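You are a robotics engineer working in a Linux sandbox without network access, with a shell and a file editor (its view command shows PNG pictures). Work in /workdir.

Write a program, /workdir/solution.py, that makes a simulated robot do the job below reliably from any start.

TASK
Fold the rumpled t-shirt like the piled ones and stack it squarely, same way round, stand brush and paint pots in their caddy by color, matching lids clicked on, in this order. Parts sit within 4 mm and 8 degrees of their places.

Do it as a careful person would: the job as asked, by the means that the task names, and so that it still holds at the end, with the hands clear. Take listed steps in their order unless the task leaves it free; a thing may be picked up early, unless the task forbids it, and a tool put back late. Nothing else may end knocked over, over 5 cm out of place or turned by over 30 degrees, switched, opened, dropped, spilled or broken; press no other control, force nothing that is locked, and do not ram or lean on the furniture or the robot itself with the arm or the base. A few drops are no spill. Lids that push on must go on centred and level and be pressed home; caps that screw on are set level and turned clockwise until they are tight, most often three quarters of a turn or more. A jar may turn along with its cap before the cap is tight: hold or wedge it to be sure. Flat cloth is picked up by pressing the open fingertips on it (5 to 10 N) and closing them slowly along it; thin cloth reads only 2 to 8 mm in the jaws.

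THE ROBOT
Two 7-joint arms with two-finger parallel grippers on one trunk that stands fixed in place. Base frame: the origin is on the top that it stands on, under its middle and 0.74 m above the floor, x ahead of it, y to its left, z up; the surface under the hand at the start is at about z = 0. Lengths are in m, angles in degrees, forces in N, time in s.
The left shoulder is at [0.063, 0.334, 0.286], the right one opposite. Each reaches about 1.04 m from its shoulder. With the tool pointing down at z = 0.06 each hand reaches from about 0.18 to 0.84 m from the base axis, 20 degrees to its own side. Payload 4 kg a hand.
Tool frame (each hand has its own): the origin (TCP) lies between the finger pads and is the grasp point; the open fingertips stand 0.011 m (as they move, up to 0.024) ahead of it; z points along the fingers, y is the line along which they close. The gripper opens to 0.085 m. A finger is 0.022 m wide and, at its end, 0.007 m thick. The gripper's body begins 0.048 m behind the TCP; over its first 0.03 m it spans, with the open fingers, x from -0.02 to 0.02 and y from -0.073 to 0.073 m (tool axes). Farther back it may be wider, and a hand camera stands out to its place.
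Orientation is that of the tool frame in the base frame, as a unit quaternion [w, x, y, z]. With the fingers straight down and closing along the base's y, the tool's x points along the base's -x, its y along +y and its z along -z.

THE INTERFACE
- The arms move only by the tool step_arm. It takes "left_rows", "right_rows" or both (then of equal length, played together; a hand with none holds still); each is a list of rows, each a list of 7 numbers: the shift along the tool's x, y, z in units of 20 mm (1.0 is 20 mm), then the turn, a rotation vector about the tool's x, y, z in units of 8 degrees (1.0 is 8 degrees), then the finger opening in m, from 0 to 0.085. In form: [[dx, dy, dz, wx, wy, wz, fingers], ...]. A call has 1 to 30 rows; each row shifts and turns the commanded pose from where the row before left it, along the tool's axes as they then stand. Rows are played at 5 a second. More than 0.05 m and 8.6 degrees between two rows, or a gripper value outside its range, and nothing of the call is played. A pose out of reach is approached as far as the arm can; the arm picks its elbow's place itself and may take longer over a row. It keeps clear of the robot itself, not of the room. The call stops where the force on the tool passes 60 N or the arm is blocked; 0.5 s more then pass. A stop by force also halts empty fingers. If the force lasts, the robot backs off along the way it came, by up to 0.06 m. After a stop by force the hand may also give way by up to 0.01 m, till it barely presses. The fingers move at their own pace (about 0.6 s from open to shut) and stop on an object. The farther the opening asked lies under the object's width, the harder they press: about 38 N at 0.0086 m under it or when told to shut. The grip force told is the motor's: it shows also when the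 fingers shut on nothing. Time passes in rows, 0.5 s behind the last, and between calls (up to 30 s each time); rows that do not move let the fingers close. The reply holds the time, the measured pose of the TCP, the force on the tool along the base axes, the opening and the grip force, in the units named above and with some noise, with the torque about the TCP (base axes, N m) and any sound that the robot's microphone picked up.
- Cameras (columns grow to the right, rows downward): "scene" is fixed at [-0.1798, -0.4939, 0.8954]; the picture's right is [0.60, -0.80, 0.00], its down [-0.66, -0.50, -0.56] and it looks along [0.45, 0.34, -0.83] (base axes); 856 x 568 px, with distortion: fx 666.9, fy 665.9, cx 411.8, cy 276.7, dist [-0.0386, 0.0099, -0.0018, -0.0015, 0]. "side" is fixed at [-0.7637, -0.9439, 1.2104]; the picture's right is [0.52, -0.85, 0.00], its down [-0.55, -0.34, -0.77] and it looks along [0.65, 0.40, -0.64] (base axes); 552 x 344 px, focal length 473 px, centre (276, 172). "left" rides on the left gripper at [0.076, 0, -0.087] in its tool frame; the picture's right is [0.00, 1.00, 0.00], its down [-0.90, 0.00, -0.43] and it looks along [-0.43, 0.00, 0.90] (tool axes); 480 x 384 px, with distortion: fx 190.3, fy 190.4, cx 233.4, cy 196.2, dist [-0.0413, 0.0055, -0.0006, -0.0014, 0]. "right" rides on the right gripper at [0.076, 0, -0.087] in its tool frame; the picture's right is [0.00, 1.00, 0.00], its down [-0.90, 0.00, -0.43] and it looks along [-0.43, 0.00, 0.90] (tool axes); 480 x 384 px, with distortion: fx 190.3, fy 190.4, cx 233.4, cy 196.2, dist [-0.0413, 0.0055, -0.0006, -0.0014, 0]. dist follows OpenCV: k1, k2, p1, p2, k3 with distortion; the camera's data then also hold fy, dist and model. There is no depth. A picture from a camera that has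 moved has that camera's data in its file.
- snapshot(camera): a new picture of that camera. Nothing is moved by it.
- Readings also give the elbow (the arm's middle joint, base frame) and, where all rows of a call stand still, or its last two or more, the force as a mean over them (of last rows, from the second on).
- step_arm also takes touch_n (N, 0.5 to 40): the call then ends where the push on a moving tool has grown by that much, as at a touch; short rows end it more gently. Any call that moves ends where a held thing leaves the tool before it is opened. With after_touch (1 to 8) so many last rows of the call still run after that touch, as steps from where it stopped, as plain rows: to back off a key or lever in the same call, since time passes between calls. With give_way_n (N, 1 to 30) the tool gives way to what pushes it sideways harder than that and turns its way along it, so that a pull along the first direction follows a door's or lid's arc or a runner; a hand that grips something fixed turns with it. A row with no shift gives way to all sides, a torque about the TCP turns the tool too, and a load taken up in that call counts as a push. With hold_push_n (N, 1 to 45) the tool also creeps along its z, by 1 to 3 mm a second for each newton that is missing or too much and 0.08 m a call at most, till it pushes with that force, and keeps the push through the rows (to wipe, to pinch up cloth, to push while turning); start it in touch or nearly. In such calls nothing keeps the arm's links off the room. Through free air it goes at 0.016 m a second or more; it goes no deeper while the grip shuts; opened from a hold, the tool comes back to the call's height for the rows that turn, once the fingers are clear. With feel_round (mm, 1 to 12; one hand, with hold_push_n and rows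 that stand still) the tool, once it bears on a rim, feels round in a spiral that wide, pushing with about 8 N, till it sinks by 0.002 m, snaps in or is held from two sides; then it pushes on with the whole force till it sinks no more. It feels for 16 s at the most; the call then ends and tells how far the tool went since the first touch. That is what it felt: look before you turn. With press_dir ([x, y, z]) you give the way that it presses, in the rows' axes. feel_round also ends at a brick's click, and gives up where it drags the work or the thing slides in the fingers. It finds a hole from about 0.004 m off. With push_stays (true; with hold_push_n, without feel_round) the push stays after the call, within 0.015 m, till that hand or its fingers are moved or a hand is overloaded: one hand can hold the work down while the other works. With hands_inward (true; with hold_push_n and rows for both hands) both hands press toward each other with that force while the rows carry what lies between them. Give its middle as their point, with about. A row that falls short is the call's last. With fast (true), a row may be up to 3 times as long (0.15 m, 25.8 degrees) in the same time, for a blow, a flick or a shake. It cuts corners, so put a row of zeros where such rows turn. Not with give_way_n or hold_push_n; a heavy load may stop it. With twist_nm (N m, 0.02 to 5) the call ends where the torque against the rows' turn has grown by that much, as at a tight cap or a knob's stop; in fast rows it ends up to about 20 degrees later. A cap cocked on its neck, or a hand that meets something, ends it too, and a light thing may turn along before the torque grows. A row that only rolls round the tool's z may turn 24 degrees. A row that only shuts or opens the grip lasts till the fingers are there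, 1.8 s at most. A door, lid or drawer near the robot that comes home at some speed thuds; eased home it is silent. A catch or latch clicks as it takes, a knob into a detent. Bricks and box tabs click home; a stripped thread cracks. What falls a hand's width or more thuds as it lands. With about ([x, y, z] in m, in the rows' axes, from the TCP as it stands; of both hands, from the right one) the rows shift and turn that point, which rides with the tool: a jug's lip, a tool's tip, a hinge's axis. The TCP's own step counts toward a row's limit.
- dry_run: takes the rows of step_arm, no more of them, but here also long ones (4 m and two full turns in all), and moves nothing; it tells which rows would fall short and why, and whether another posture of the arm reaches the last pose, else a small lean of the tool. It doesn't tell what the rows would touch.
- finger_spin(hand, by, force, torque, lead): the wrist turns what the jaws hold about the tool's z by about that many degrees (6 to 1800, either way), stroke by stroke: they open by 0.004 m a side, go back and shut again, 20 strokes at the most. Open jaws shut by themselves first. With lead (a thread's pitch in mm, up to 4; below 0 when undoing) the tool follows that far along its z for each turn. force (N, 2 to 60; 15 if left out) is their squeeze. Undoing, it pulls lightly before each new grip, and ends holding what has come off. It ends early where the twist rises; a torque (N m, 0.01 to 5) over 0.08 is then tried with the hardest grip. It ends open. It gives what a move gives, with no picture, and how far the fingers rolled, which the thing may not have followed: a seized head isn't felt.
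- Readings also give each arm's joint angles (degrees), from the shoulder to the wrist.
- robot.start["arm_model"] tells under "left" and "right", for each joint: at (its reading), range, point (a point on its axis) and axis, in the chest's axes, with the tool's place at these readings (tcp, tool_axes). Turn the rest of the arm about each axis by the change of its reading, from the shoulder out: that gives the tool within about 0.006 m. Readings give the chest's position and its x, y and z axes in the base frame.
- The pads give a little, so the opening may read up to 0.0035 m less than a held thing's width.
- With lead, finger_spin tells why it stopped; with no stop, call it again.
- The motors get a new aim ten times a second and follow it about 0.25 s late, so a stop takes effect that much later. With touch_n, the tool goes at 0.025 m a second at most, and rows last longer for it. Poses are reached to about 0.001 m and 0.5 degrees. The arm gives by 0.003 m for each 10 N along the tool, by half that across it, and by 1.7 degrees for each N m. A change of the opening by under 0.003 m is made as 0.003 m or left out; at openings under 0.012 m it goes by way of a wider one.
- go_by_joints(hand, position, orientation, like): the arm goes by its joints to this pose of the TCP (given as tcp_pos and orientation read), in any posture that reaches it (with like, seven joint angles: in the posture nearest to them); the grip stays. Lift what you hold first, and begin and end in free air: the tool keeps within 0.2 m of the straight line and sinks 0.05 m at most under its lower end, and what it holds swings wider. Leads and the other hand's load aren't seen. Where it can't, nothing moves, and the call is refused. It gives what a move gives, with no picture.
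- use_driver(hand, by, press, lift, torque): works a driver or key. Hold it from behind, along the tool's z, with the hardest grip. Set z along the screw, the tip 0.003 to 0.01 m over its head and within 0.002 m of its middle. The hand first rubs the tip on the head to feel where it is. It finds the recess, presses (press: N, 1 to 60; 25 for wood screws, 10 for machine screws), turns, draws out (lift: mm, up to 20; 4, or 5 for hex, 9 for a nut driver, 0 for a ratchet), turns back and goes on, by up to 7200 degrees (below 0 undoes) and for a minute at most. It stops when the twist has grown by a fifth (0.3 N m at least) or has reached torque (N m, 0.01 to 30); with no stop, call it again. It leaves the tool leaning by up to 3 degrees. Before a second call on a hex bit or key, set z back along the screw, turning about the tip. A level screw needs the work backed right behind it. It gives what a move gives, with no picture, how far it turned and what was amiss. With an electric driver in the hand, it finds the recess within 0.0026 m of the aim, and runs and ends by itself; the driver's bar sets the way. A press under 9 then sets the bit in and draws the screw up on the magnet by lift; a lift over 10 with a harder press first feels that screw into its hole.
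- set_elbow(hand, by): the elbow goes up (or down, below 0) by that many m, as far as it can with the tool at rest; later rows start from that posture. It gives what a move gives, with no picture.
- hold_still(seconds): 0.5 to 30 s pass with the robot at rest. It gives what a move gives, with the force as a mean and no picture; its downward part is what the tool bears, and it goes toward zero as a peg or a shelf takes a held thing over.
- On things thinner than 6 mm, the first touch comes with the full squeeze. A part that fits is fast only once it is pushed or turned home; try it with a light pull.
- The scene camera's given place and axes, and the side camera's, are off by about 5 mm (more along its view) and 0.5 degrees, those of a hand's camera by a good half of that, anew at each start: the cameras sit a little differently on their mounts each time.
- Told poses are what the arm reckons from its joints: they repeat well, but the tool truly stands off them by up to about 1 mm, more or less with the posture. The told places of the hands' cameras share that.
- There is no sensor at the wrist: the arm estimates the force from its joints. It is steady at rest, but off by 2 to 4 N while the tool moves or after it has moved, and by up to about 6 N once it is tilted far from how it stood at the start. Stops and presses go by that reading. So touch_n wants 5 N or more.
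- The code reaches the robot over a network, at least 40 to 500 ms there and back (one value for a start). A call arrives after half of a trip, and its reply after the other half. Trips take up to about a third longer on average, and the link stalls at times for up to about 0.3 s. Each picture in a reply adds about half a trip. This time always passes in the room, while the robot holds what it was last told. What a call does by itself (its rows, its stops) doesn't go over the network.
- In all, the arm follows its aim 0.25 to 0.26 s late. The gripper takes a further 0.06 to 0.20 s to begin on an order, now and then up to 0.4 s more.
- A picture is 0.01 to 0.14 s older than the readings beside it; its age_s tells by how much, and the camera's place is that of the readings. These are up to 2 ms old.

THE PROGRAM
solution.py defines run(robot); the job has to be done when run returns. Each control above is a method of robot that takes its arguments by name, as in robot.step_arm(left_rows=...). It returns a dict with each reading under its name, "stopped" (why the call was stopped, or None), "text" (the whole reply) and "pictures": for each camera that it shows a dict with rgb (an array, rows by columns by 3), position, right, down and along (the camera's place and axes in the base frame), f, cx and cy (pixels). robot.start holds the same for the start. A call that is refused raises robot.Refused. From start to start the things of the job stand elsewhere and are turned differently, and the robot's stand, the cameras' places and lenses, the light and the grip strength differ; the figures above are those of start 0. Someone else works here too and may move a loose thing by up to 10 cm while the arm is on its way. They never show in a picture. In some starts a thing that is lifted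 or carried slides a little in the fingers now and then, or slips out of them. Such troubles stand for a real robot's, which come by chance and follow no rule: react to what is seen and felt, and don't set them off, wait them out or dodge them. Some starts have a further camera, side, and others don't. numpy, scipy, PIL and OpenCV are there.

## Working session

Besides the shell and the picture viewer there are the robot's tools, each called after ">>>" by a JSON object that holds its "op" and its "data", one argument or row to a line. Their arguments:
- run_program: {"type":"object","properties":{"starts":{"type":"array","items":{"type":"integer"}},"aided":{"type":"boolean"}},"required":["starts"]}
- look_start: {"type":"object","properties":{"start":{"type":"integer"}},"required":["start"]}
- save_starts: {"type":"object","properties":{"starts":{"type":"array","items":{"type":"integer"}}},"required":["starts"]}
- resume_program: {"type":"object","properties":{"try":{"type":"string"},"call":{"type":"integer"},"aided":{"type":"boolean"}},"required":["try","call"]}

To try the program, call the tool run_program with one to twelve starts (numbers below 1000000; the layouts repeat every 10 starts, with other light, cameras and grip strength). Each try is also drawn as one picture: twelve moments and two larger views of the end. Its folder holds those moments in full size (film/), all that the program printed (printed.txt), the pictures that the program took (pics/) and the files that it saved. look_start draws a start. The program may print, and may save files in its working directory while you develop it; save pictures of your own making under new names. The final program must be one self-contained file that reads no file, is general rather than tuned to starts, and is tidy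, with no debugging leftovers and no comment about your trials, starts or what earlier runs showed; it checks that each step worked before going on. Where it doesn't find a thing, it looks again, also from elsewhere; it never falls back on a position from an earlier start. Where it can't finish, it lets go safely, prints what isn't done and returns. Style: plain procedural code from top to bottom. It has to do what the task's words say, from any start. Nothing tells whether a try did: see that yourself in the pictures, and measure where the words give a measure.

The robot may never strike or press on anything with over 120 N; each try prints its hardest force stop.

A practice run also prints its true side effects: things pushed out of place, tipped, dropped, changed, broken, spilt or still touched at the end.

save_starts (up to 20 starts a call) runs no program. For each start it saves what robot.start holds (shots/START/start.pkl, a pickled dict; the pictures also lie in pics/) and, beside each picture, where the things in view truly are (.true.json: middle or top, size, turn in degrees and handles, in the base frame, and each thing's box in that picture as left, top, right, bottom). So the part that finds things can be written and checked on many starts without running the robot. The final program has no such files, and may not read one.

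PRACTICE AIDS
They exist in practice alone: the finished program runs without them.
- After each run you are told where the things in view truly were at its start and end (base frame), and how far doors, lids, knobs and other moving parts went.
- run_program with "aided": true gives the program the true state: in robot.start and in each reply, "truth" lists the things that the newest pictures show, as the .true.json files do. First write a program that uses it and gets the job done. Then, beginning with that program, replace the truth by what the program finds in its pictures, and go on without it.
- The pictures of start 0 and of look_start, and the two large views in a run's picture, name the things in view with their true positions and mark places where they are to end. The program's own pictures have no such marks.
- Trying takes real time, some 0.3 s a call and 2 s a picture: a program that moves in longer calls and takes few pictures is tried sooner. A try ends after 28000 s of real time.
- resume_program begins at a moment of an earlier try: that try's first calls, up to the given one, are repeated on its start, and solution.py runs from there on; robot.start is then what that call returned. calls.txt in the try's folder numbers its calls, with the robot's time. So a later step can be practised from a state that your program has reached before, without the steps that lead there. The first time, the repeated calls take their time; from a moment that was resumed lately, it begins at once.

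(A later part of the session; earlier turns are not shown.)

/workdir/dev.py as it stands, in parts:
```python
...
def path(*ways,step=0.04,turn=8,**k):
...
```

>>> {"op": "run_program", "data": {
  "starts": [40,41,42,43,44,45,46,47,48,49],
  "aided": true
}}

```text
start 40: the program ran to its end; ended at 211 s after 98 calls; force stops 0; side effects: none; picture: runs/027_start40/film.png
truly, at the start (base frame, m): purple t-shirt middle [0.14, -0.099, 0.032], its own corners (two of the hem, then the upper outer ends) [[0.094, -0.18, 0.004], [0.162, -0.13, 0.001], [0.242, -0.096, 0.003], [0.052, -0.063, 0.009]], the middle of its top edge [0.165, -0.012, 0.01], 22% lying open; orange paint pot middle [0.364, -0.435, 0.028], turned -45.0 degrees; black paint pot middle [0.415, -0.486, 0.028], turned -45.0 degrees; green paint pot middle [0.313, -0.384, 0.028], turned -45.0 degrees; stencil brush middle [0.272, -0.527, 0.042], turned -45.0 degrees; orange pot lid middle [0.37, -0.537, 0.012], turned -45.0 degrees; black pot lid middle [0.262, -0.429, 0.012], turned -45.0 degrees; green pot lid middle [0.316, -0.483, 0.012], turned -45.0 degrees; paint board middle [0.357, -0.442, 0.003], turned -45.0 degrees; paint caddy middle [0.428, -0.371, 0.018], turned -45.0 degrees
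truly, at the end (base frame, m): purple t-shirt middle [-0.096, 0.166, 0.057], its own corners (two of the hem, then the upper outer ends) [[-0.103, 0.251, 0.042], [-0.04, 0.178, 0.044], [-0.024, 0.238, 0.042], [-0.164, 0.28, 0.027]], the middle of its top edge [-0.024, 0.232, 0.048], 30% lying open; orange paint pot middle [0.364, -0.435, 0.028], turned -45.0 degrees; black paint pot middle [0.415, -0.486, 0.028], turned -45.0 degrees; green paint pot middle [0.313, -0.384, 0.028], turned -45.0 degrees; stencil brush middle [0.272, -0.527, 0.042], turned -45.0 degrees; orange pot lid middle [0.37, -0.537, 0.012], turned -45.0 degrees; black pot lid middle [0.262, -0.429, 0.012], turned -45.0 degrees; green pot lid middle [0.316, -0.483, 0.012], turned -45.0 degrees; folded purple t-shirt middle [-0.111, 0.17, 0.03], turned -25.0 degrees; folded purple t-shirt middle [-0.114, 0.183, 0.01], turned -28.0 degrees; paint caddy middle [0.428, -0.371, 0.018], turned -45.0 degrees; orange napkin middle [0.737, -0.148, 0.014], its own corners [[0.801, -0.157, 0.001], [0.782, -0.065, 0.004], [0.633, -0.167, 0.001], [0.773, -0.258, 0.001]], 34% lying open; paint board middle [0.357, -0.442, 0.003], turned -45.0 degrees
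Stopped: the shirt is not to be seen. Not done: fold the shirt and stack it; stand the brush and the pots in the caddy; click the lids on.

start 41: the program ran to its end; ended at 181 s after 104 calls; force stops 0; side effects: none; picture: runs/027_start41/film.png
truly, at the start (base frame, m): purple t-shirt middle [0.104, -0.134, 0.032], its own corners (two of the hem, then the upper outer ends) [[0.059, -0.216, 0.004], [0.127, -0.165, 0.001], [0.207, -0.132, 0.003], [0.017, -0.099, 0.009]], the middle of its top edge [0.129, -0.047, 0.01], 22% lying open; orange paint pot middle [0.329, -0.47, 0.028], turned -45.0 degrees; black paint pot middle [0.38, -0.521, 0.028], turned -45.0 degrees; green paint pot middle [0.278, -0.419, 0.028], turned -45.0 degrees; stencil brush middle [0.237, -0.562, 0.042], turned -45.0 degrees; orange pot lid middle [0.334, -0.572, 0.012], turned -45.0 degrees; black pot lid middle [0.227, -0.465, 0.012], turned -45.0 degrees; green pot lid middle [0.281, -0.518, 0.012], turned -45.0 degrees; paint caddy middle [0.392, -0.407, 0.018], turned -45.0 degrees; paint board middle [0.322, -0.477, 0.003], turned -45.0 degrees; orange napkin middle [0.701, -0.183, 0.014], its own corners [[0.766, -0.192, 0.001], [0.746, -0.101, 0.004], [0.598, -0.202, 0.001], [0.738, -0.294, 0.001]], 34% lying open
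truly, at the end (base frame, m): purple t-shirt middle [0.371, -0.093, 0.015], its own corners (two of the hem, then the upper outer ends) [[0.317, -0.136, 0.02], [0.359, -0.159, 0.012], [0.33, -0.099, 0.014], [0.386, -0.138, 0.026]], the middle of its top edge [0.288, -0.171, 0.002], 26% lying open; orange paint pot middle [0.329, -0.47, 0.028], turned -45.0 degrees; black paint pot middle [0.38, -0.521, 0.028], turned -45.0 degrees; green paint pot middle [0.278, -0.419, 0.028], turned -45.0 degrees; stencil brush middle [0.237, -0.562, 0.042], turned -45.0 degrees; orange pot lid middle [0.334, -0.572, 0.012], turned -45.0 degrees; black pot lid middle [0.227, -0.465, 0.012], turned -45.0 degrees; green pot lid middle [0.281, -0.518, 0.012], turned -45.0 degrees; folded purple t-shirt middle [-0.186, 0.067, 0.03], turned -49.0 degrees; folded purple t-shirt middle [-0.185, 0.074, 0.01], turned -51.0 degrees; paint caddy middle [0.392, -0.407, 0.018], turned -45.0 degrees; paint board middle [0.322, -0.477, 0.003], turned -45.0 degrees; orange napkin middle [0.701, -0.183, 0.014], its own corners [[0.766, -0.192, 0.001], [0.746, -0.101, 0.004], [0.598, -0.202, 0.001], [0.738, -0.294, 0.001]], 34% lying open
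Stopped: the shirt is not to be seen. Not done: fold the shirt and stack it; stand the brush and the pots in the caddy; click the lids on.

start 42: the program ran to its end; ended at 1266 s after 437 calls; force stops 0; side effects: none; picture: runs/027_start42/film.png
truly, at the start (base frame, m): purple t-shirt middle [0.069, -0.169, 0.032], its own corners (two of the hem, then the upper outer ends) [[0.023, -0.251, 0.004], [0.091, -0.201, 0.001], [0.172, -0.167, 0.003], [-0.018, -0.134, 0.009]], the middle of its top edge [0.094, -0.082, 0.01], 22% lying open; orange paint pot middle [0.293, -0.506, 0.028], turned -45.0 degrees; black paint pot middle [0.344, -0.556, 0.028], turned -45.0 degrees; green paint pot middle [0.243, -0.455, 0.028], turned -45.0 degrees; stencil brush middle [0.202, -0.598, 0.042], turned -45.0 degrees; orange pot lid middle [0.299, -0.607, 0.012], turned -45.0 degrees; black pot lid middle [0.192, -0.5, 0.012], turned -45.0 degrees; green pot lid middle [0.245, -0.554, 0.012], turned -45.0 degrees; orange napkin middle [0.666, -0.219, 0.014], its own corners [[0.731, -0.228, 0.001], [0.711, -0.136, 0.004], [0.562, -0.237, 0.001], [0.702, -0.329, 0.001]], 34% lying open; paint board middle [0.286, -0.513, 0.003], turned -45.0 degrees
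truly, at the end (base frame, m): purple t-shirt middle [0.406, 0.055, 0.012], its own corners (two of the hem, then the upper outer ends) [[0.602, -0.096, 0.008], [0.363, -0.035, 0.008], [0.294, 0.073, 0.001], [0.33, -0.046, 0.005]], the middle of its top edge [0.306, 0.181, 0.009], 38% lying open; orange paint pot middle [0.293, -0.506, 0.028], turned -45.0 degrees; black paint pot middle [0.344, -0.556, 0.028], turned -45.0 degrees; green paint pot middle [0.243, -0.455, 0.028], turned -45.0 degrees; stencil brush middle [0.202, -0.598, 0.042], turned -45.0 degrees; orange pot lid middle [0.299, -0.607, 0.012], turned -45.0 degrees; black pot lid middle [0.192, -0.5, 0.012], turned -45.0 degrees; green pot lid middle [0.245, -0.554, 0.012], turned -45.0 degrees; orange napkin middle [0.665, -0.218, 0.014], its own corners [[0.731, -0.228, 0.001], [0.711, -0.136, 0.004], [0.558, -0.236, 0.001], [0.702, -0.329, 0.001]], 34% lying open; folded purple t-shirt middle [-0.094, 0.21, 0.03], turned -65.0 degrees; folded purple t-shirt middle [-0.094, 0.214, 0.01], turned -68.0 degrees
Stopped: the shirt does not come to lie flat. Not done: fold the shirt and stack it; stand the brush and the pots in the caddy; click the lids on.

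start 43: the program ran to its end; ended at 891 s after 332 calls; force stops 0; side effects: none; picture: runs/027_start43/film.png
truly, at the start (base frame, m): purple t-shirt middle [0.14, -0.169, 0.032], its own corners (two of the hem, then the upper outer ends) [[0.094, -0.251, 0.004], [0.162, -0.201, 0.001], [0.242, -0.167, 0.003], [0.052, -0.134, 0.009]], the middle of its top edge [0.165, -0.082, 0.01], 22% lying open; orange paint pot middle [0.364, -0.506, 0.028], turned -45.0 degrees; black paint pot middle [0.415, -0.556, 0.028], turned -45.0 degrees; green paint pot middle [0.313, -0.455, 0.028], turned -45.0 degrees; stencil brush middle [0.272, -0.598, 0.042], turned -45.0 degrees; orange pot lid middle [0.37, -0.607, 0.012], turned -45.0 degrees; black pot lid middle [0.262, -0.5, 0.012], turned -45.0 degrees; green pot lid middle [0.316, -0.554, 0.012], turned -45.0 degrees; paint board middle [0.357, -0.513, 0.003], turned -45.0 degrees; paint caddy middle [0.428, -0.442, 0.018], turned -45.0 degrees
truly, at the end (base frame, m): purple t-shirt middle [0.536, 0.067, 0.017], its own corners (two of the hem, then the upper outer ends) [[0.348, 0.247, 0.007], [0.513, 0.026, 0.011], [0.649, -0.085, 0.011], [0.542, 0.004, 0.006]], the middle of its top edge [0.602, -0.028, 0.014], 22% lying open; orange paint pot middle [0.364, -0.506, 0.028], turned -45.0 degrees; black paint pot middle [0.415, -0.556, 0.028], turned -45.0 degrees; green paint pot middle [0.313, -0.455, 0.028], turned -45.0 degrees; stencil brush middle [0.272, -0.598, 0.042], turned -45.0 degrees; orange pot lid middle [0.37, -0.607, 0.012], turned -45.0 degrees; black pot lid middle [0.262, -0.5, 0.012], turned -45.0 degrees; green pot lid middle [0.316, -0.554, 0.012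], turned -45.0 degrees; orange napkin middle [0.737, -0.219, 0.014], its own corners [[0.801, -0.228, 0.001], [0.782, -0.136, 0.004], [0.633, -0.237, 0.001], [0.773, -0.329, 0.001]], 34% lying open
Stopped: the shirt does not come to lie flat. Not done: fold the shirt and stack it; stand the brush and the pots in the caddy; click the lids on.

start 44: the program ran to its end; ended at 357 s after 202 calls; force stops 0; side effects: none; picture: runs/027_start44/film.png
truly, at the start (base frame, m): purple t-shirt middle [0.14, -0.169, 0.032], its own corners (two of the hem, then the upper outer ends) [[0.094, -0.251, 0.004], [0.162, -0.201, 0.001], [0.242, -0.167, 0.003], [0.052, -0.134, 0.009]], the middle of its top edge [0.165, -0.082, 0.01], 22% lying open; orange paint pot middle [0.364, -0.506, 0.028], turned -45.0 degrees; black paint pot middle [0.415, -0.556, 0.028], turned -45.0 degrees; green paint pot middle [0.313, -0.455, 0.028], turned -45.0 degrees; stencil brush middle [0.272, -0.598, 0.042], turned -45.0 degrees; orange pot lid middle [0.37, -0.607, 0.012], turned -45.0 degrees; black pot lid middle [0.262, -0.5, 0.012], turned -45.0 degrees; green pot lid middle [0.316, -0.554, 0.012], turned -45.0 degrees; paint caddy middle [0.428, -0.442, 0.018], turned -45.0 degrees; paint board middle [0.357, -0.513, 0.003], turned -45.0 degrees; orange napkin middle [0.737, -0.219, 0.014], its own corners [[0.801, -0.228, 0.001], [0.782, -0.136, 0.004], [0.633, -0.237, 0.001], [0.773, -0.329, 0.001]], 34% lying open
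truly, at the end (base frame, m): purple t-shirt middle [-0.068, 0.191, 0.059], its own corners (two of the hem, then the upper outer ends) [[-0.025, 0.309, 0.044], [0.014, 0.188, 0.051], [-0.007, 0.21, 0.05], [-0.019, 0.2, 0.064]], the middle of its top edge [-0.004, 0.237, 0.042], 26% lying open; orange paint pot middle [0.381, -0.385, 0.034], turned -45.0 degrees; black paint pot middle [0.42, -0.425, 0.034], turned -48.0 degrees; green paint pot middle [0.459, -0.466, 0.034], turned -46.0 degrees; stencil brush middle [0.493, -0.5, 0.046], turned -36.0 degrees; orange pot lid middle [0.381, -0.385, 0.055], turned -46.0 degrees; black pot lid middle [0.42, -0.425, 0.055], turned -46.0 degrees; green pot lid middle [0.459, -0.466, 0.055], turned -46.0 degrees; paint caddy middle [0.429, -0.443, 0.018], turned -45.0 degrees; paint board middle [0.358, -0.513, 0.003], turned -45.0 degrees; folded purple t-shirt middle [-0.064, 0.188, 0.03], turned -52.0 degrees; folded purple t-shirt middle [-0.063, 0.194, 0.01], turned -54.0 degrees

start 45: the program ran to its end; ended at 840 s after 377 calls; force stops 0; side effects: none; picture: runs/027_start45/film.png
truly, at the start (base frame, m): purple t-shirt middle [0.14, -0.099, 0.032], its own corners (two of the hem, then the upper outer ends) [[0.094, -0.18, 0.004], [0.162, -0.13, 0.001], [0.242, -0.096, 0.003], [0.052, -0.063, 0.009]], the middle of its top edge [0.165, -0.012, 0.01], 22% lying open; orange paint pot middle [0.364, -0.435, 0.028], turned -45.0 degrees; black paint pot middle [0.415, -0.486, 0.028], turned -45.0 degrees; green paint pot middle [0.313, -0.384, 0.028], turned -45.0 degrees; stencil brush middle [0.272, -0.527, 0.042], turned -45.0 degrees; orange pot lid middle [0.37, -0.537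, 0.012], turned -45.0 degrees; black pot lid middle [0.262, -0.429, 0.012], turned -45.0 degrees; green pot lid middle [0.316, -0.483, 0.012], turned -45.0 degrees; paint board middle [0.357, -0.442, 0.003], turned -45.0 degrees; paint caddy middle [0.428, -0.371, 0.018], turned -45.0 degrees; orange napkin middle [0.737, -0.148, 0.014], its own corners [[0.801, -0.157, 0.001], [0.782, -0.065, 0.004], [0.633, -0.167, 0.001], [0.773, -0.258, 0.001]], 34% lying open
truly, at the end (base frame, m): purple t-shirt middle [-0.108, 0.197, 0.058], its own corners (two of the hem, then the upper outer ends) [[-0.082, 0.27, 0.042], [-0.022, 0.17, 0.042], [-0.153, 0.184, 0.052], [-0.062, 0.195, 0.049]], the middle of its top edge [-0.006, 0.224, 0.042], 28% lying open; orange paint pot middle [0.381, -0.313, 0.034], turned -40.0 degrees; black paint pot middle [0.42, -0.352, 0.034], turned -44.0 degrees; green paint pot middle [0.46, -0.392, 0.034], turned -44.0 degrees; stencil brush middle [0.493, -0.427, 0.046], turned -28.0 degrees; orange pot lid middle [0.381, -0.313, 0.055], turned -42.0 degrees; black pot lid middle [0.42, -0.352, 0.055], turned -43.0 degrees; green pot lid middle [0.46, -0.392, 0.055], turned -42.0 degrees; paint caddy middle [0.429, -0.371, 0.018], turned -45.0 degrees; paint board middle [0.358, -0.442, 0.003], turned -45.0 degrees; orange napkin middle [0.736, -0.148, 0.014], its own corners [[0.801, -0.157, 0.001], [0.782, -0.065, 0.004], [0.632, -0.167, 0.001], [0.773, -0.258, 0.001]], 34% lying open

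start 46: the program ran to its end; ended at 561 s after 210 calls; force stops 0; side effects: none; picture: runs/027_start46/film.png
truly, at the start (base frame, m): purple t-shirt middle [0.175, -0.134, 0.032], its own corners (two of the hem, then the upper outer ends) [[0.129, -0.216, 0.004], [0.197, -0.165, 0.001], [0.278, -0.132, 0.003], [0.088, -0.099, 0.009]], the middle of its top edge [0.2, -0.047, 0.01], 22% lying open; orange paint pot middle [0.4, -0.47, 0.028], turned -45.0 degrees; black paint pot middle [0.45, -0.521, 0.028], turned -45.0 degrees; green paint pot middle [0.349, -0.419, 0.028], turned -45.0 degrees; stencil brush middle [0.308, -0.562, 0.042], turned -45.0 degrees; orange pot lid middle [0.405, -0.572, 0.012], turned -45.0 degrees; black pot lid middle [0.298, -0.465, 0.012], turned -45.0 degrees; green pot lid middle [0.351, -0.518, 0.012], turned -45.0 degrees; paint board middle [0.392, -0.477, 0.003], turned -45.0 degrees; paint caddy middle [0.463, -0.407, 0.018], turned -45.0 degrees; orange napkin middle [0.772, -0.183, 0.014], its own corners [[0.837, -0.192, 0.001], [0.817, -0.101, 0.004], [0.669, -0.202, 0.001], [0.808, -0.294, 0.001]], 34% lying open
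truly, at the end (base frame, m): purple t-shirt middle [0.459, -0.018, 0.006], its own corners (two of the hem, then the upper outer ends) [[0.451, 0.205, 0.014], [0.286, 0.08, 0.002], [0.402, -0.132, 0.001], [0.662, 0.002, 0.018]], the middle of its top edge [0.537, -0.165, 0.002], 85% lying open; orange paint pot middle [0.4, -0.47, 0.028], turned -45.0 degrees; black paint pot middle [0.45, -0.521, 0.028], turned -45.0 degrees; green paint pot middle [0.349, -0.419, 0.028], turned -45.0 degrees; stencil brush middle [0.308, -0.562, 0.042], turned -45.0 degrees; orange pot lid middle [0.405, -0.572, 0.012], turned -45.0 degrees; black pot lid middle [0.298, -0.465, 0.012], turned -45.0 degrees; green pot lid middle [0.351, -0.518, 0.012], turned -45.0 degrees; orange napkin middle [0.772, -0.183, 0.014], its own corners [[0.837, -0.192, 0.001], [0.817, -0.101, 0.004], [0.669, -0.202, 0.001], [0.808, -0.294, 0.001]], 34% lying open
Stopped: the shirt does not come to lie flat. Not done: fold the shirt and stack it; stand the brush and the pots in the caddy; click the lids on.

start 47: the program ran to its end; ended at 217 s after 109 calls; force stops 0; side effects: none; picture: runs/027_start47/film.png
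truly, at the start (base frame, m): purple t-shirt middle [0.069, -0.169, 0.032], its own corners (two of the hem, then the upper outer ends) [[0.023, -0.251, 0.004], [0.091, -0.201, 0.001], [0.172, -0.167, 0.003], [-0.018, -0.134, 0.009]], the middle of its top edge [0.094, -0.082, 0.01], 22% lying open; orange paint pot middle [0.293, -0.506, 0.028], turned -45.0 degrees; black paint pot middle [0.344, -0.556, 0.028], turned -45.0 degrees; green paint pot middle [0.243, -0.455, 0.028], turned -45.0 degrees; stencil brush middle [0.202, -0.598, 0.042], turned -45.0 degrees; orange pot lid middle [0.299, -0.607, 0.012], turned -45.0 degrees; black pot lid middle [0.192, -0.5, 0.012], turned -45.0 degrees; green pot lid middle [0.245, -0.554, 0.012], turned -45.0 degrees; paint board middle [0.286, -0.513, 0.003], turned -45.0 degrees
truly, at the end (base frame, m): purple t-shirt middle [-0.202, -0.003, 0.029], its own corners (two of the hem, then the upper outer ends) [[-0.203, 0.08, 0.046], [-0.243, -0.041, 0.001], [-0.193, 0.062, 0.05], [-0.154, 0.035, 0.035]], the middle of its top edge [-0.15, 0.078, 0.042], 23% lying open; orange paint pot middle [0.293, -0.506, 0.028], turned -45.0 degrees; black paint pot middle [0.344, -0.556, 0.028], turned -45.0 degrees; green paint pot middle [0.243, -0.455, 0.028], turned -45.0 degrees; stencil brush middle [0.202, -0.598, 0.042], turned -45.0 degrees; orange pot lid middle [0.299, -0.607, 0.012], turned -45.0 degrees; black pot lid middle [0.192, -0.5, 0.012], turned -45.0 degrees; green pot lid middle [0.245, -0.554, 0.012], turned -45.0 degrees; folded purple t-shirt middle [-0.121, 0.128, 0.03], turned -36.0 degrees; folded purple t-shirt middle [-0.124, 0.138, 0.01], turned -39.0 degrees; paint caddy middle [0.357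, -0.442, 0.018], turned -45.0 degrees; paint board middle [0.286, -0.513, 0.003], turned -45.0 degrees; orange napkin middle [0.666, -0.219, 0.014], its own corners [[0.731, -0.228, 0.001], [0.711, -0.136, 0.004], [0.562, -0.237, 0.001], [0.702, -0.329, 0.001]], 34% lying open
Stopped: the shirt is not to be seen. Not done: fold the shirt and stack it; stand the brush and the pots in the caddy; click the lids on.

start 48: the program ran to its end; ended at 1119 s after 395 calls; force stops 0; side effects: none; picture: runs/027_start48/film.png
truly, at the start (base frame, m): purple t-shirt middle [0.14, -0.099, 0.032], its own corners (two of the hem, then the upper outer ends) [[0.094, -0.18, 0.004], [0.162, -0.13, 0.001], [0.242, -0.096, 0.003], [0.052, -0.063, 0.009]], the middle of its top edge [0.165, -0.012, 0.01], 22% lying open; orange paint pot middle [0.364, -0.435, 0.028], turned -45.0 degrees; black paint pot middle [0.415, -0.486, 0.028], turned -45.0 degrees; green paint pot middle [0.313, -0.384, 0.028], turned -45.0 degrees; stencil brush middle [0.272, -0.527, 0.042], turned -45.0 degrees; orange pot lid middle [0.37, -0.537, 0.012], turned -45.0 degrees; black pot lid middle [0.262, -0.429, 0.012], turned -45.0 degrees; green pot lid middle [0.316, -0.483, 0.012], turned -45.0 degrees; paint board middle [0.357, -0.442, 0.003], turned -45.0 degrees; paint caddy middle [0.428, -0.371, 0.018], turned -45.0 degrees; orange napkin middle [0.737, -0.148, 0.014], its own corners [[0.801, -0.157, 0.001], [0.782, -0.065, 0.004], [0.633, -0.167, 0.001], [0.773, -0.258, 0.001]], 34% lying open
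truly, at the end (base frame, m): purple t-shirt middle [-0.092, 0.185, 0.055], its own corners (two of the hem, then the upper outer ends) [[-0.133, 0.259, 0.044], [-0.046, 0.202, 0.042], [0.023, 0.233, 0.009], [-0.112, 0.304, 0.014]], the middle of its top edge [-0.052, 0.249, 0.046], 31% lying open; orange paint pot middle [0.364, -0.435, 0.028], turned -45.0 degrees; black paint pot middle [0.415, -0.486, 0.028], turned -45.0 degrees; green paint pot middle [0.313, -0.384, 0.028], turned -45.0 degrees; stencil brush middle [0.272, -0.527, 0.042], turned -45.0 degrees; orange pot lid middle [0.37, -0.537, 0.012], turned -45.0 degrees; black pot lid middle [0.262, -0.429, 0.012], turned -45.0 degrees; green pot lid middle [0.316, -0.483, 0.012], turned -45.0 degrees; folded purple t-shirt middle [-0.1, 0.181, 0.03], turned -31.0 degrees; folded purple t-shirt middle [-0.104, 0.191, 0.01], turned -34.0 degrees; paint caddy middle [0.428, -0.371, 0.018], turned -45.0 degrees; paint board middle [0.357, -0.442, 0.003], turned -45.0 degrees; orange napkin middle [0.736, -0.148, 0.014], its own corners [[0.801, -0.157, 0.001], [0.782, -0.065, 0.004], [0.629, -0.167, 0.001], [0.773, -0.258, 0.001]], 34% lying open
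Stopped: the shirt does not come to lie neatly on the pile. Not done: fold the shirt and stack it; stand the brush and the pots in the caddy; click the lids on.

start 49: the program ran to its end; ended at 1726 s after 587 calls; force stops 0; side effects: none; picture: runs/027_start49/film.png
truly, at the start (base frame, m): purple t-shirt middle [0.069, -0.169, 0.032], its own corners (two of the hem, then the upper outer ends) [[0.023, -0.251, 0.004], [0.091, -0.201, 0.001], [0.172, -0.167, 0.003], [-0.018, -0.134, 0.009]], the middle of its top edge [0.094, -0.082, 0.01], 22% lying open; orange paint pot middle [0.293, -0.506, 0.028], turned -45.0 degrees; black paint pot middle [0.344, -0.556, 0.028], turned -45.0 degrees; green paint pot middle [0.243, -0.455, 0.028], turned -45.0 degrees; stencil brush middle [0.202, -0.598, 0.042], turned -45.0 degrees; orange pot lid middle [0.299, -0.607, 0.012], turned -45.0 degrees; black pot lid middle [0.192, -0.5, 0.012], turned -45.0 degrees; green pot lid middle [0.245, -0.554, 0.012], turned -45.0 degrees; paint board middle [0.286, -0.513, 0.003], turned -45.0 degrees
truly, at the end (base frame, m): purple t-shirt middle [0.415, 0.054, 0.014], its own corners (two of the hem, then the upper outer ends) [[0.597, -0.085, 0.008], [0.463, -0.074, 0.002], [0.342, 0.044, 0.013], [0.312, 0.01, 0.003]], the middle of its top edge [0.319, 0.212, 0.003], 37% lying open; orange paint pot middle [0.293, -0.506, 0.028], turned -45.0 degrees; black paint pot middle [0.344, -0.556, 0.028], turned -45.0 degrees; green paint pot middle [0.243, -0.455, 0.028], turned -45.0 degrees; stencil brush middle [0.202, -0.598, 0.042], turned -45.0 degrees; orange pot lid middle [0.299, -0.607, 0.012], turned -45.0 degrees; black pot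 lid middle [0.192, -0.5, 0.012], turned -45.0 degrees; green pot lid middle [0.245, -0.554, 0.012], turned -45.0 degrees; orange napkin middle [0.666, -0.218, 0.013], its own corners [[0.731, -0.228, 0.001], [0.711, -0.136, 0.004], [0.559, -0.237, 0.001], [0.702, -0.329, 0.001]], 34% lying open; folded purple t-shirt middle [-0.097, 0.186, 0.03], turned -47.0 degrees
Stopped: the shirt does not come to lie flat. Not done: fold the shirt and stack it; stand the brush and the pots in the caddy; click the lids on.
```

```bash
cd /workdir; cat > rows.py <<'E'
import sys,cv2,os,numpy as np
# rows.py out height first last dirs...
out,H,a,b=sys.argv[1],int(sys.argv[2]),int(sys.argv[3]),int(sys.argv[4]); W=int(H*400/340); rows=[]
for d in sys.argv[5:]:
    r=[]
    for m in range(a,b+1):
        f=f'runs/{d}/m{m:02d}.png'
        im=cv2.resize(cv2.imread(f),(W,H),interpolation=cv2.INTER_AREA) if os.path.exists(f) else np.zeros((H,W,3),np.uint8)
        cv2.putText(im,f'{d.split("start")[1]}.{m}',(2,H-4),0,0.45,(0,0,255),1); r.append(im)
    rows.append(np.hstack(r))
cv2.imwrite(out,np.vstack(rows))
E
python rows.py v/a.png 185 3 10 027_start4{0,1,2,3,4}; python rows.py v/b.png 185 3 10 027_start4{5,6,7,8,9}
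```

```text
(no output)
```

View /workdir/v/a.png

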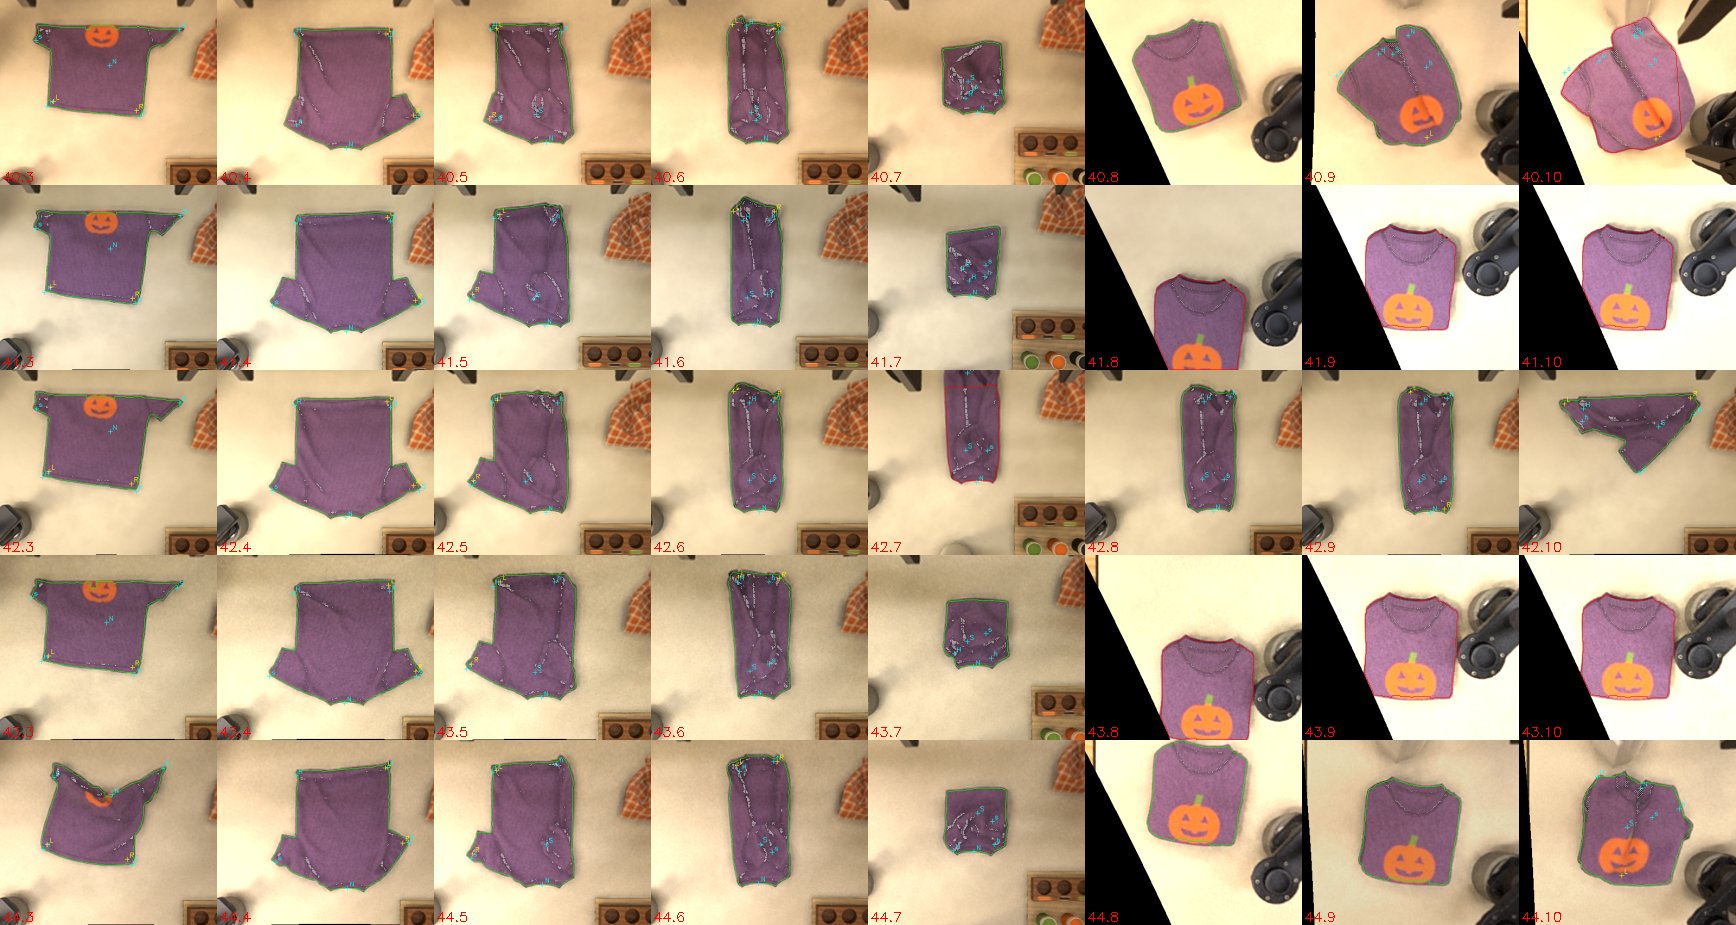

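View /workdir/v/b.png

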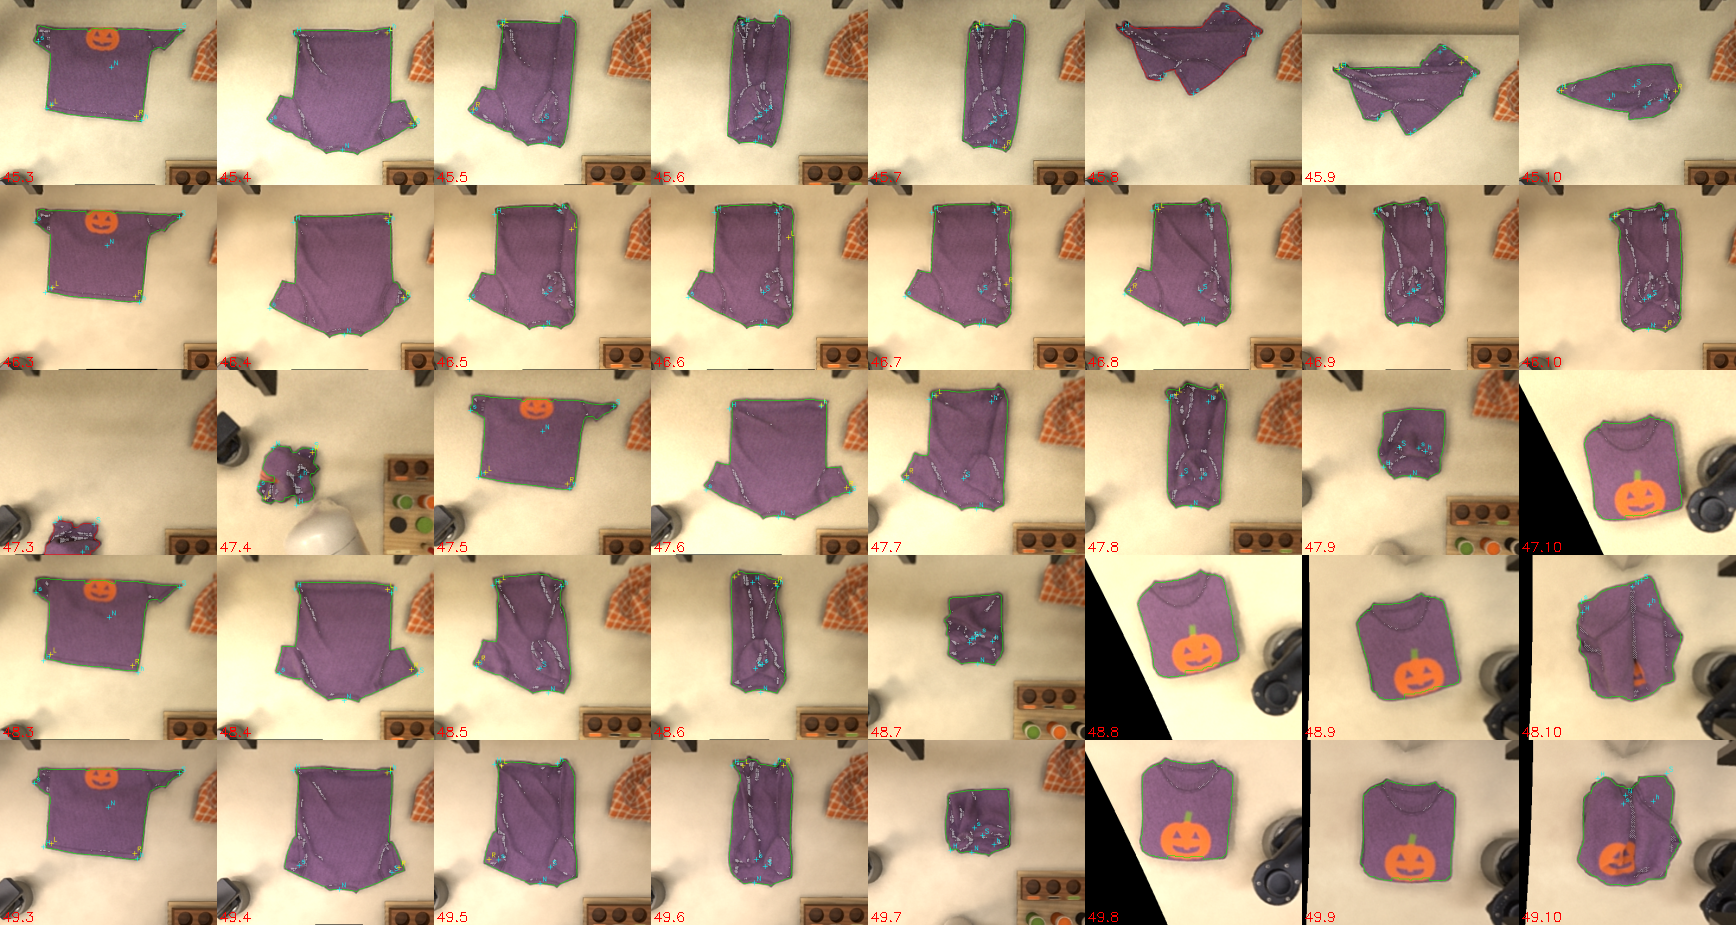

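```bash
cd /workdir; python - <<'E'
import cv2,numpy as np
rows=[]
for s,ms in (('44',(4,5,6,7)),('47',(6,7,8,9)),('48',(4,5,6,7))):
    r=[]
    for m in ms:
        im=cv2.imread(f'runs/027_start{s}/m{m:02d}.png')[25:305,100:340] if m!=ms[0] else cv2.imread(f'runs/027_start{s}/m{m:02d}.png')[25:305,100:380]
        r.append(im)
    st=cv2.imread(f'runs/027_start{s}/stack.png'); r.append(cv2.resize(st[60:260,140:340],(280,280),interpolation=cv2.INTER_CUBIC))
    rows.append(np.hstack(r))
cv2.imwrite('v/a.png',np.vstack(rows))
E
for s in 40 42 44 47; do echo == $s; grep -E "STOP|leant|OBLONG|STACK|FETCH|SHORT: row [0-9]+.*SHORT" runs/027_start$s/log.txt | grep -v "STOP touch" | cut -c1-250 | head -8; done
```

```text
== 40
IS_OBLONG <pic> ([0.5644 0.0972], -133.2158) (0.3750, 0.1760) (0.0450, 0.0220) -> True
IS_OBLONG <pic> ([0.5644 0.0972], -133.2158) [0.197 0.176] 0.0220 -> True
STACK_SHIRT ([0.5644 0.0972], -133.2158) <pic> <pic> -> False
FETCH_BACK <pic> -> None
== 42
IS_OBLONG <pic> ([0.4989 0.0267], -134.2278) (0.3750, 0.1760) (0.0450, 0.0220) -> True
IS_OBLONG <pic> ([0.4989 0.0267], -134.2278) [0.197 0.176] 0.0220 -> False
IS_OBLONG <pic> ([0.5064 0.046 ], -132.5141) (0.3750, 0.1760) (0.0450, 0.0220) -> True
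IS_OBLONG <pic> ([0.5064 0.046 ], -132.5141) [0.197 0.176] 0.0220 -> True
STACK_SHIRT ([0.5064 0.046 ], -132.5141) <pic> <pic> -> False
FETCH_BACK <pic> -> None
#165 t=466.0 rt=2375  l[0.1862, 0.0705, 0.131] F[-0.3, -1.2, -0.2] o=0.0/21.6 q3=14 ev=0.23 r[0.3463, -0.1249, 0.1329] F[1.4, 1.7, -0.3] o=0.0032/7.3 q3=-26 ev=-0.05 STOP stopped in row 4 (left hand): the held thing left the tool 
#188 t=533.1 rt=2696 {'touch_n': 5} l[0.1877, 0.0768, 0.4203] F[3.0, -0.8, -0.8] o=0.0036/4.5 q3=30 ev=0.31 r[0.4725, -0.2089, 0.4196] F[-2.3, 2.6, -0.8] o=0.0036/9.0 q3=-9 ev=-0.09 STOP stopped in row 7 (right hand): touch 
== 44
#10 t=30.4 rt=125 {'touch_n': 5} l[0.2512, 0.081, 0.4181] F[0.1, 1.5, -0.3] o=0.004/6.7 q3=8 ev=0.28 r[0.4778, -0.1442, 0.4185] F[-1.7, -0.3, -0.5] o=0.004/5.9 q3=0 ev=-0.06 STOP stopped in row 15 (right hand): touch 
IS_OBLONG <pic> ([0.536  0.0671], -131.0573) (0.3750, 0.1760) (0.0450, 0.0220) -> True
IS_OBLONG <pic> ([0.536  0.0671], -131.0573) [0.197 0.176] 0.0220 -> True
STACK_SHIRT ([0.536  0.0671], -131.0573) <pic> <pic> -> True
#103 t=233.2 rt=1241 {'touch_n': 7} r[0.4919, -0.4994, 0.0845] F[-0.4, 0.4, 0.8] o=0.0168/28.1 q3=-38 ev=-0.20 STOP stopped in row 13 (right hand): touch 
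#120 t=252.2 rt=1273 {'touch_n': 7} r[0.3784, -0.3855, 0.0618] F[-1.5, 0.6, 1.7] o=0.04/27.9 q3=-33 ev=-0.16 STOP stopped in row 11 (right hand): touch 
#135 t=269.5 rt=1303 {'touch_n': 7} r[0.417, -0.4247, 0.0623] F[-2.0, -0.2, 1.9] o=0.04/27.7 q3=-34 ev=-0.17 STOP stopped in row 11 (right hand): touch 
#150 t=286.8 rt=1333 {'touch_n': 7} r[0.4568, -0.4648, 0.0617] F[-1.1, -0.2, 1.7] o=0.04/27.4 q3=-34 ev=-0.18 STOP stopped in row 12 (right hand): touch 
== 47
IS_OBLONG <pic> ([0.4987 0.0162], -134.0482) (0.3750, 0.1760) (0.0450, 0.0220) -> True
IS_OBLONG <pic> ([0.4987 0.0162], -134.0482) [0.197 0.176] 0.0220 -> True
STACK_SHIRT ([0.4987 0.0162], -134.0482) <pic> <pic> -> False
FETCH_BACK <pic> -> None
```

View /workdir/v/a.png

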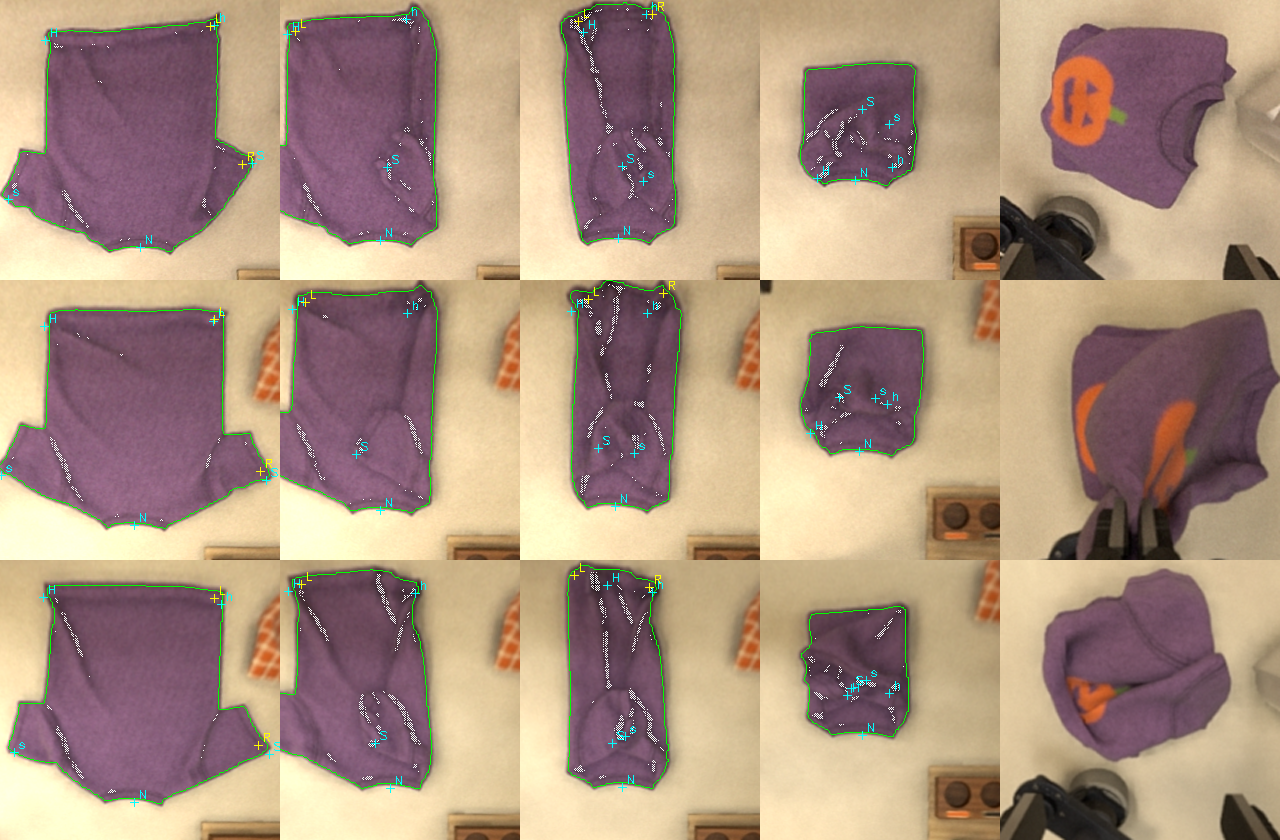

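```bash
cd /workdir; grep -B9 -A3 "STACK_SHIRT" runs/027_start47/log.txt | cut -c1-330; echo; cat runs/027_start4*/log.txt | grep -oE "\['[^]]*\]" | sed -E 's/[0-9.]+//g' | sort | uniq -c | sort -rn | head -14 | cut -c1-260; cat runs/027_start4*/log.txt | grep -oE "STOP .{0,90}" | sed -E 's/[0-9.]+//g' | cut -c1-90| sort | uniq -c | sort -rn | head; for s in 40 41 42 43 44 45 46 47 48 49; do grep OUTLINE_OF runs/027_start$s/log.txt | head -1; done
```

```text
#60 t=168.9 rt=833  l[-0.1212, 0.0946, 0.2425] F[0.2, 0.6, -0.1] o=0.0852/0.0 q3=130 ev=-0.04  ['left SHORT: row 4 (row 4: joint 1, 6, 7 at its end (1 is at the shoulder); short by 0.011 m and 2.0 degrees)']
#61 snap left
MAP 11
TRUTH {'centre': [-0.118, 0.127, 0.057], 'top_z': 0.089, 'lies_open': 0.29}
#62 t=170.2 rt=836  l[-0.168, 0.0562, 0.1993] F[0.7, 2.4, 1.9] o=0.0852/0.0 q3=125 ev=-0.05  
#63 t=171.6 rt=842  l[-0.1699, 0.0553, 0.0776] F[0.4, -0.5, 2.0] o=0.0405/0.0 q3=116 ev=-0.05  
#64 t=173.5 rt=869  l[-0.1698, 0.055, 0.0696] F[2.9, 0.7, 16.9] o=0.0044/23.7 q3=115 ev=-0.06  
PINCH {'left': array([-0.1688,  0.0561])} ({'left': np.float64(-35.837650299072266)}, 0.04) True
#65 t=175.7 rt=896  l[-0.1396, 0.0944, 0.1983] F[-0.3, -1.1, -0.4] o=0.0041/23.8 q3=133 ev=-0.05  ['left SHORT: row 8 (row 8: joint 1, 6, 7 at its end (1 is at the shoulder); short by 0.019 m and 0.0 degrees)']
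STACK_SHIRT ([0.4987 0.0162], -134.0482) <pic> <pic> -> False
#66 snap left
#67 t=176.7 rt=908  l[-0.139, 0.0935, 0.2092] F[0.6, -0.3, -0.4] o=0.0041/23.3 q3=133 ev=-0.05  ['left SHORT: row 1 (row 1: joint 1, 6, 7 at its end (1 is at the shoulder); short by 0.023 m and 0.0 degrees)']
#68 t=178.3 rt=924  l[-0.1375, 0.0926, 0.2188] F[0.7, -0.3, 0.0] o=0.0352/0.0 q3=133 ev=-0.05  ['left SHORT: row 3 (row 3: joint 1, 6, 7 at its end (1 is at the shoulder); short by 0.02 m and 0.0 degrees)']

    204 ['left SHORT: row ']
    102 ['right SHORT: row ']
      6 ['heard: snap']
      5 ['left SHORT: row  (row : joint , ,  at its end ( is at the shoulder); short by  m and  degrees)']
      1 ['left SHORT: row  (row : the arm would meet the other arm; short by  m and  degrees)']
     30 STOP stopped in row  (left hand): touch 
     25 STOP stopped in row  (right hand): touch 
      3 STOP stopped in row  (left hand): the held thing left the tool 
      1 STOP stopped in row  (right hand): the held thing left the tool 
OUTLINE_OF <pic> -> (([-0.1077  0.1717], 64.7989), [0.1826 0.1679])
OUTLINE_OF <pic> -> (([-0.187   0.0667], 40.7636), [0.182  0.1694])
OUTLINE_OF <pic> -> (([-0.0932  0.2124], 24.6769), [0.1821 0.1693])
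OUTLINE_OF <pic> -> (([-0.1617  0.0709], 42.4362), [0.1857 0.174 ])
OUTLINE_OF <pic> -> (([-0.0647  0.1891], 37.4054), [0.1866 0.1736])
OUTLINE_OF <pic> -> (([-0.097   0.1956], 20.9245), [0.1856 0.1731])
OUTLINE_OF <pic> -> (([-0.1186  0.1257], 54.1623), [0.1827 0.1677])
OUTLINE_OF <pic> -> (([-0.0978  0.1805], 58.2986), [0.1816 0.1673])
OUTLINE_OF <pic> -> (([-0.1019  0.1844], 42.3575), [0.1853 0.1696])
```

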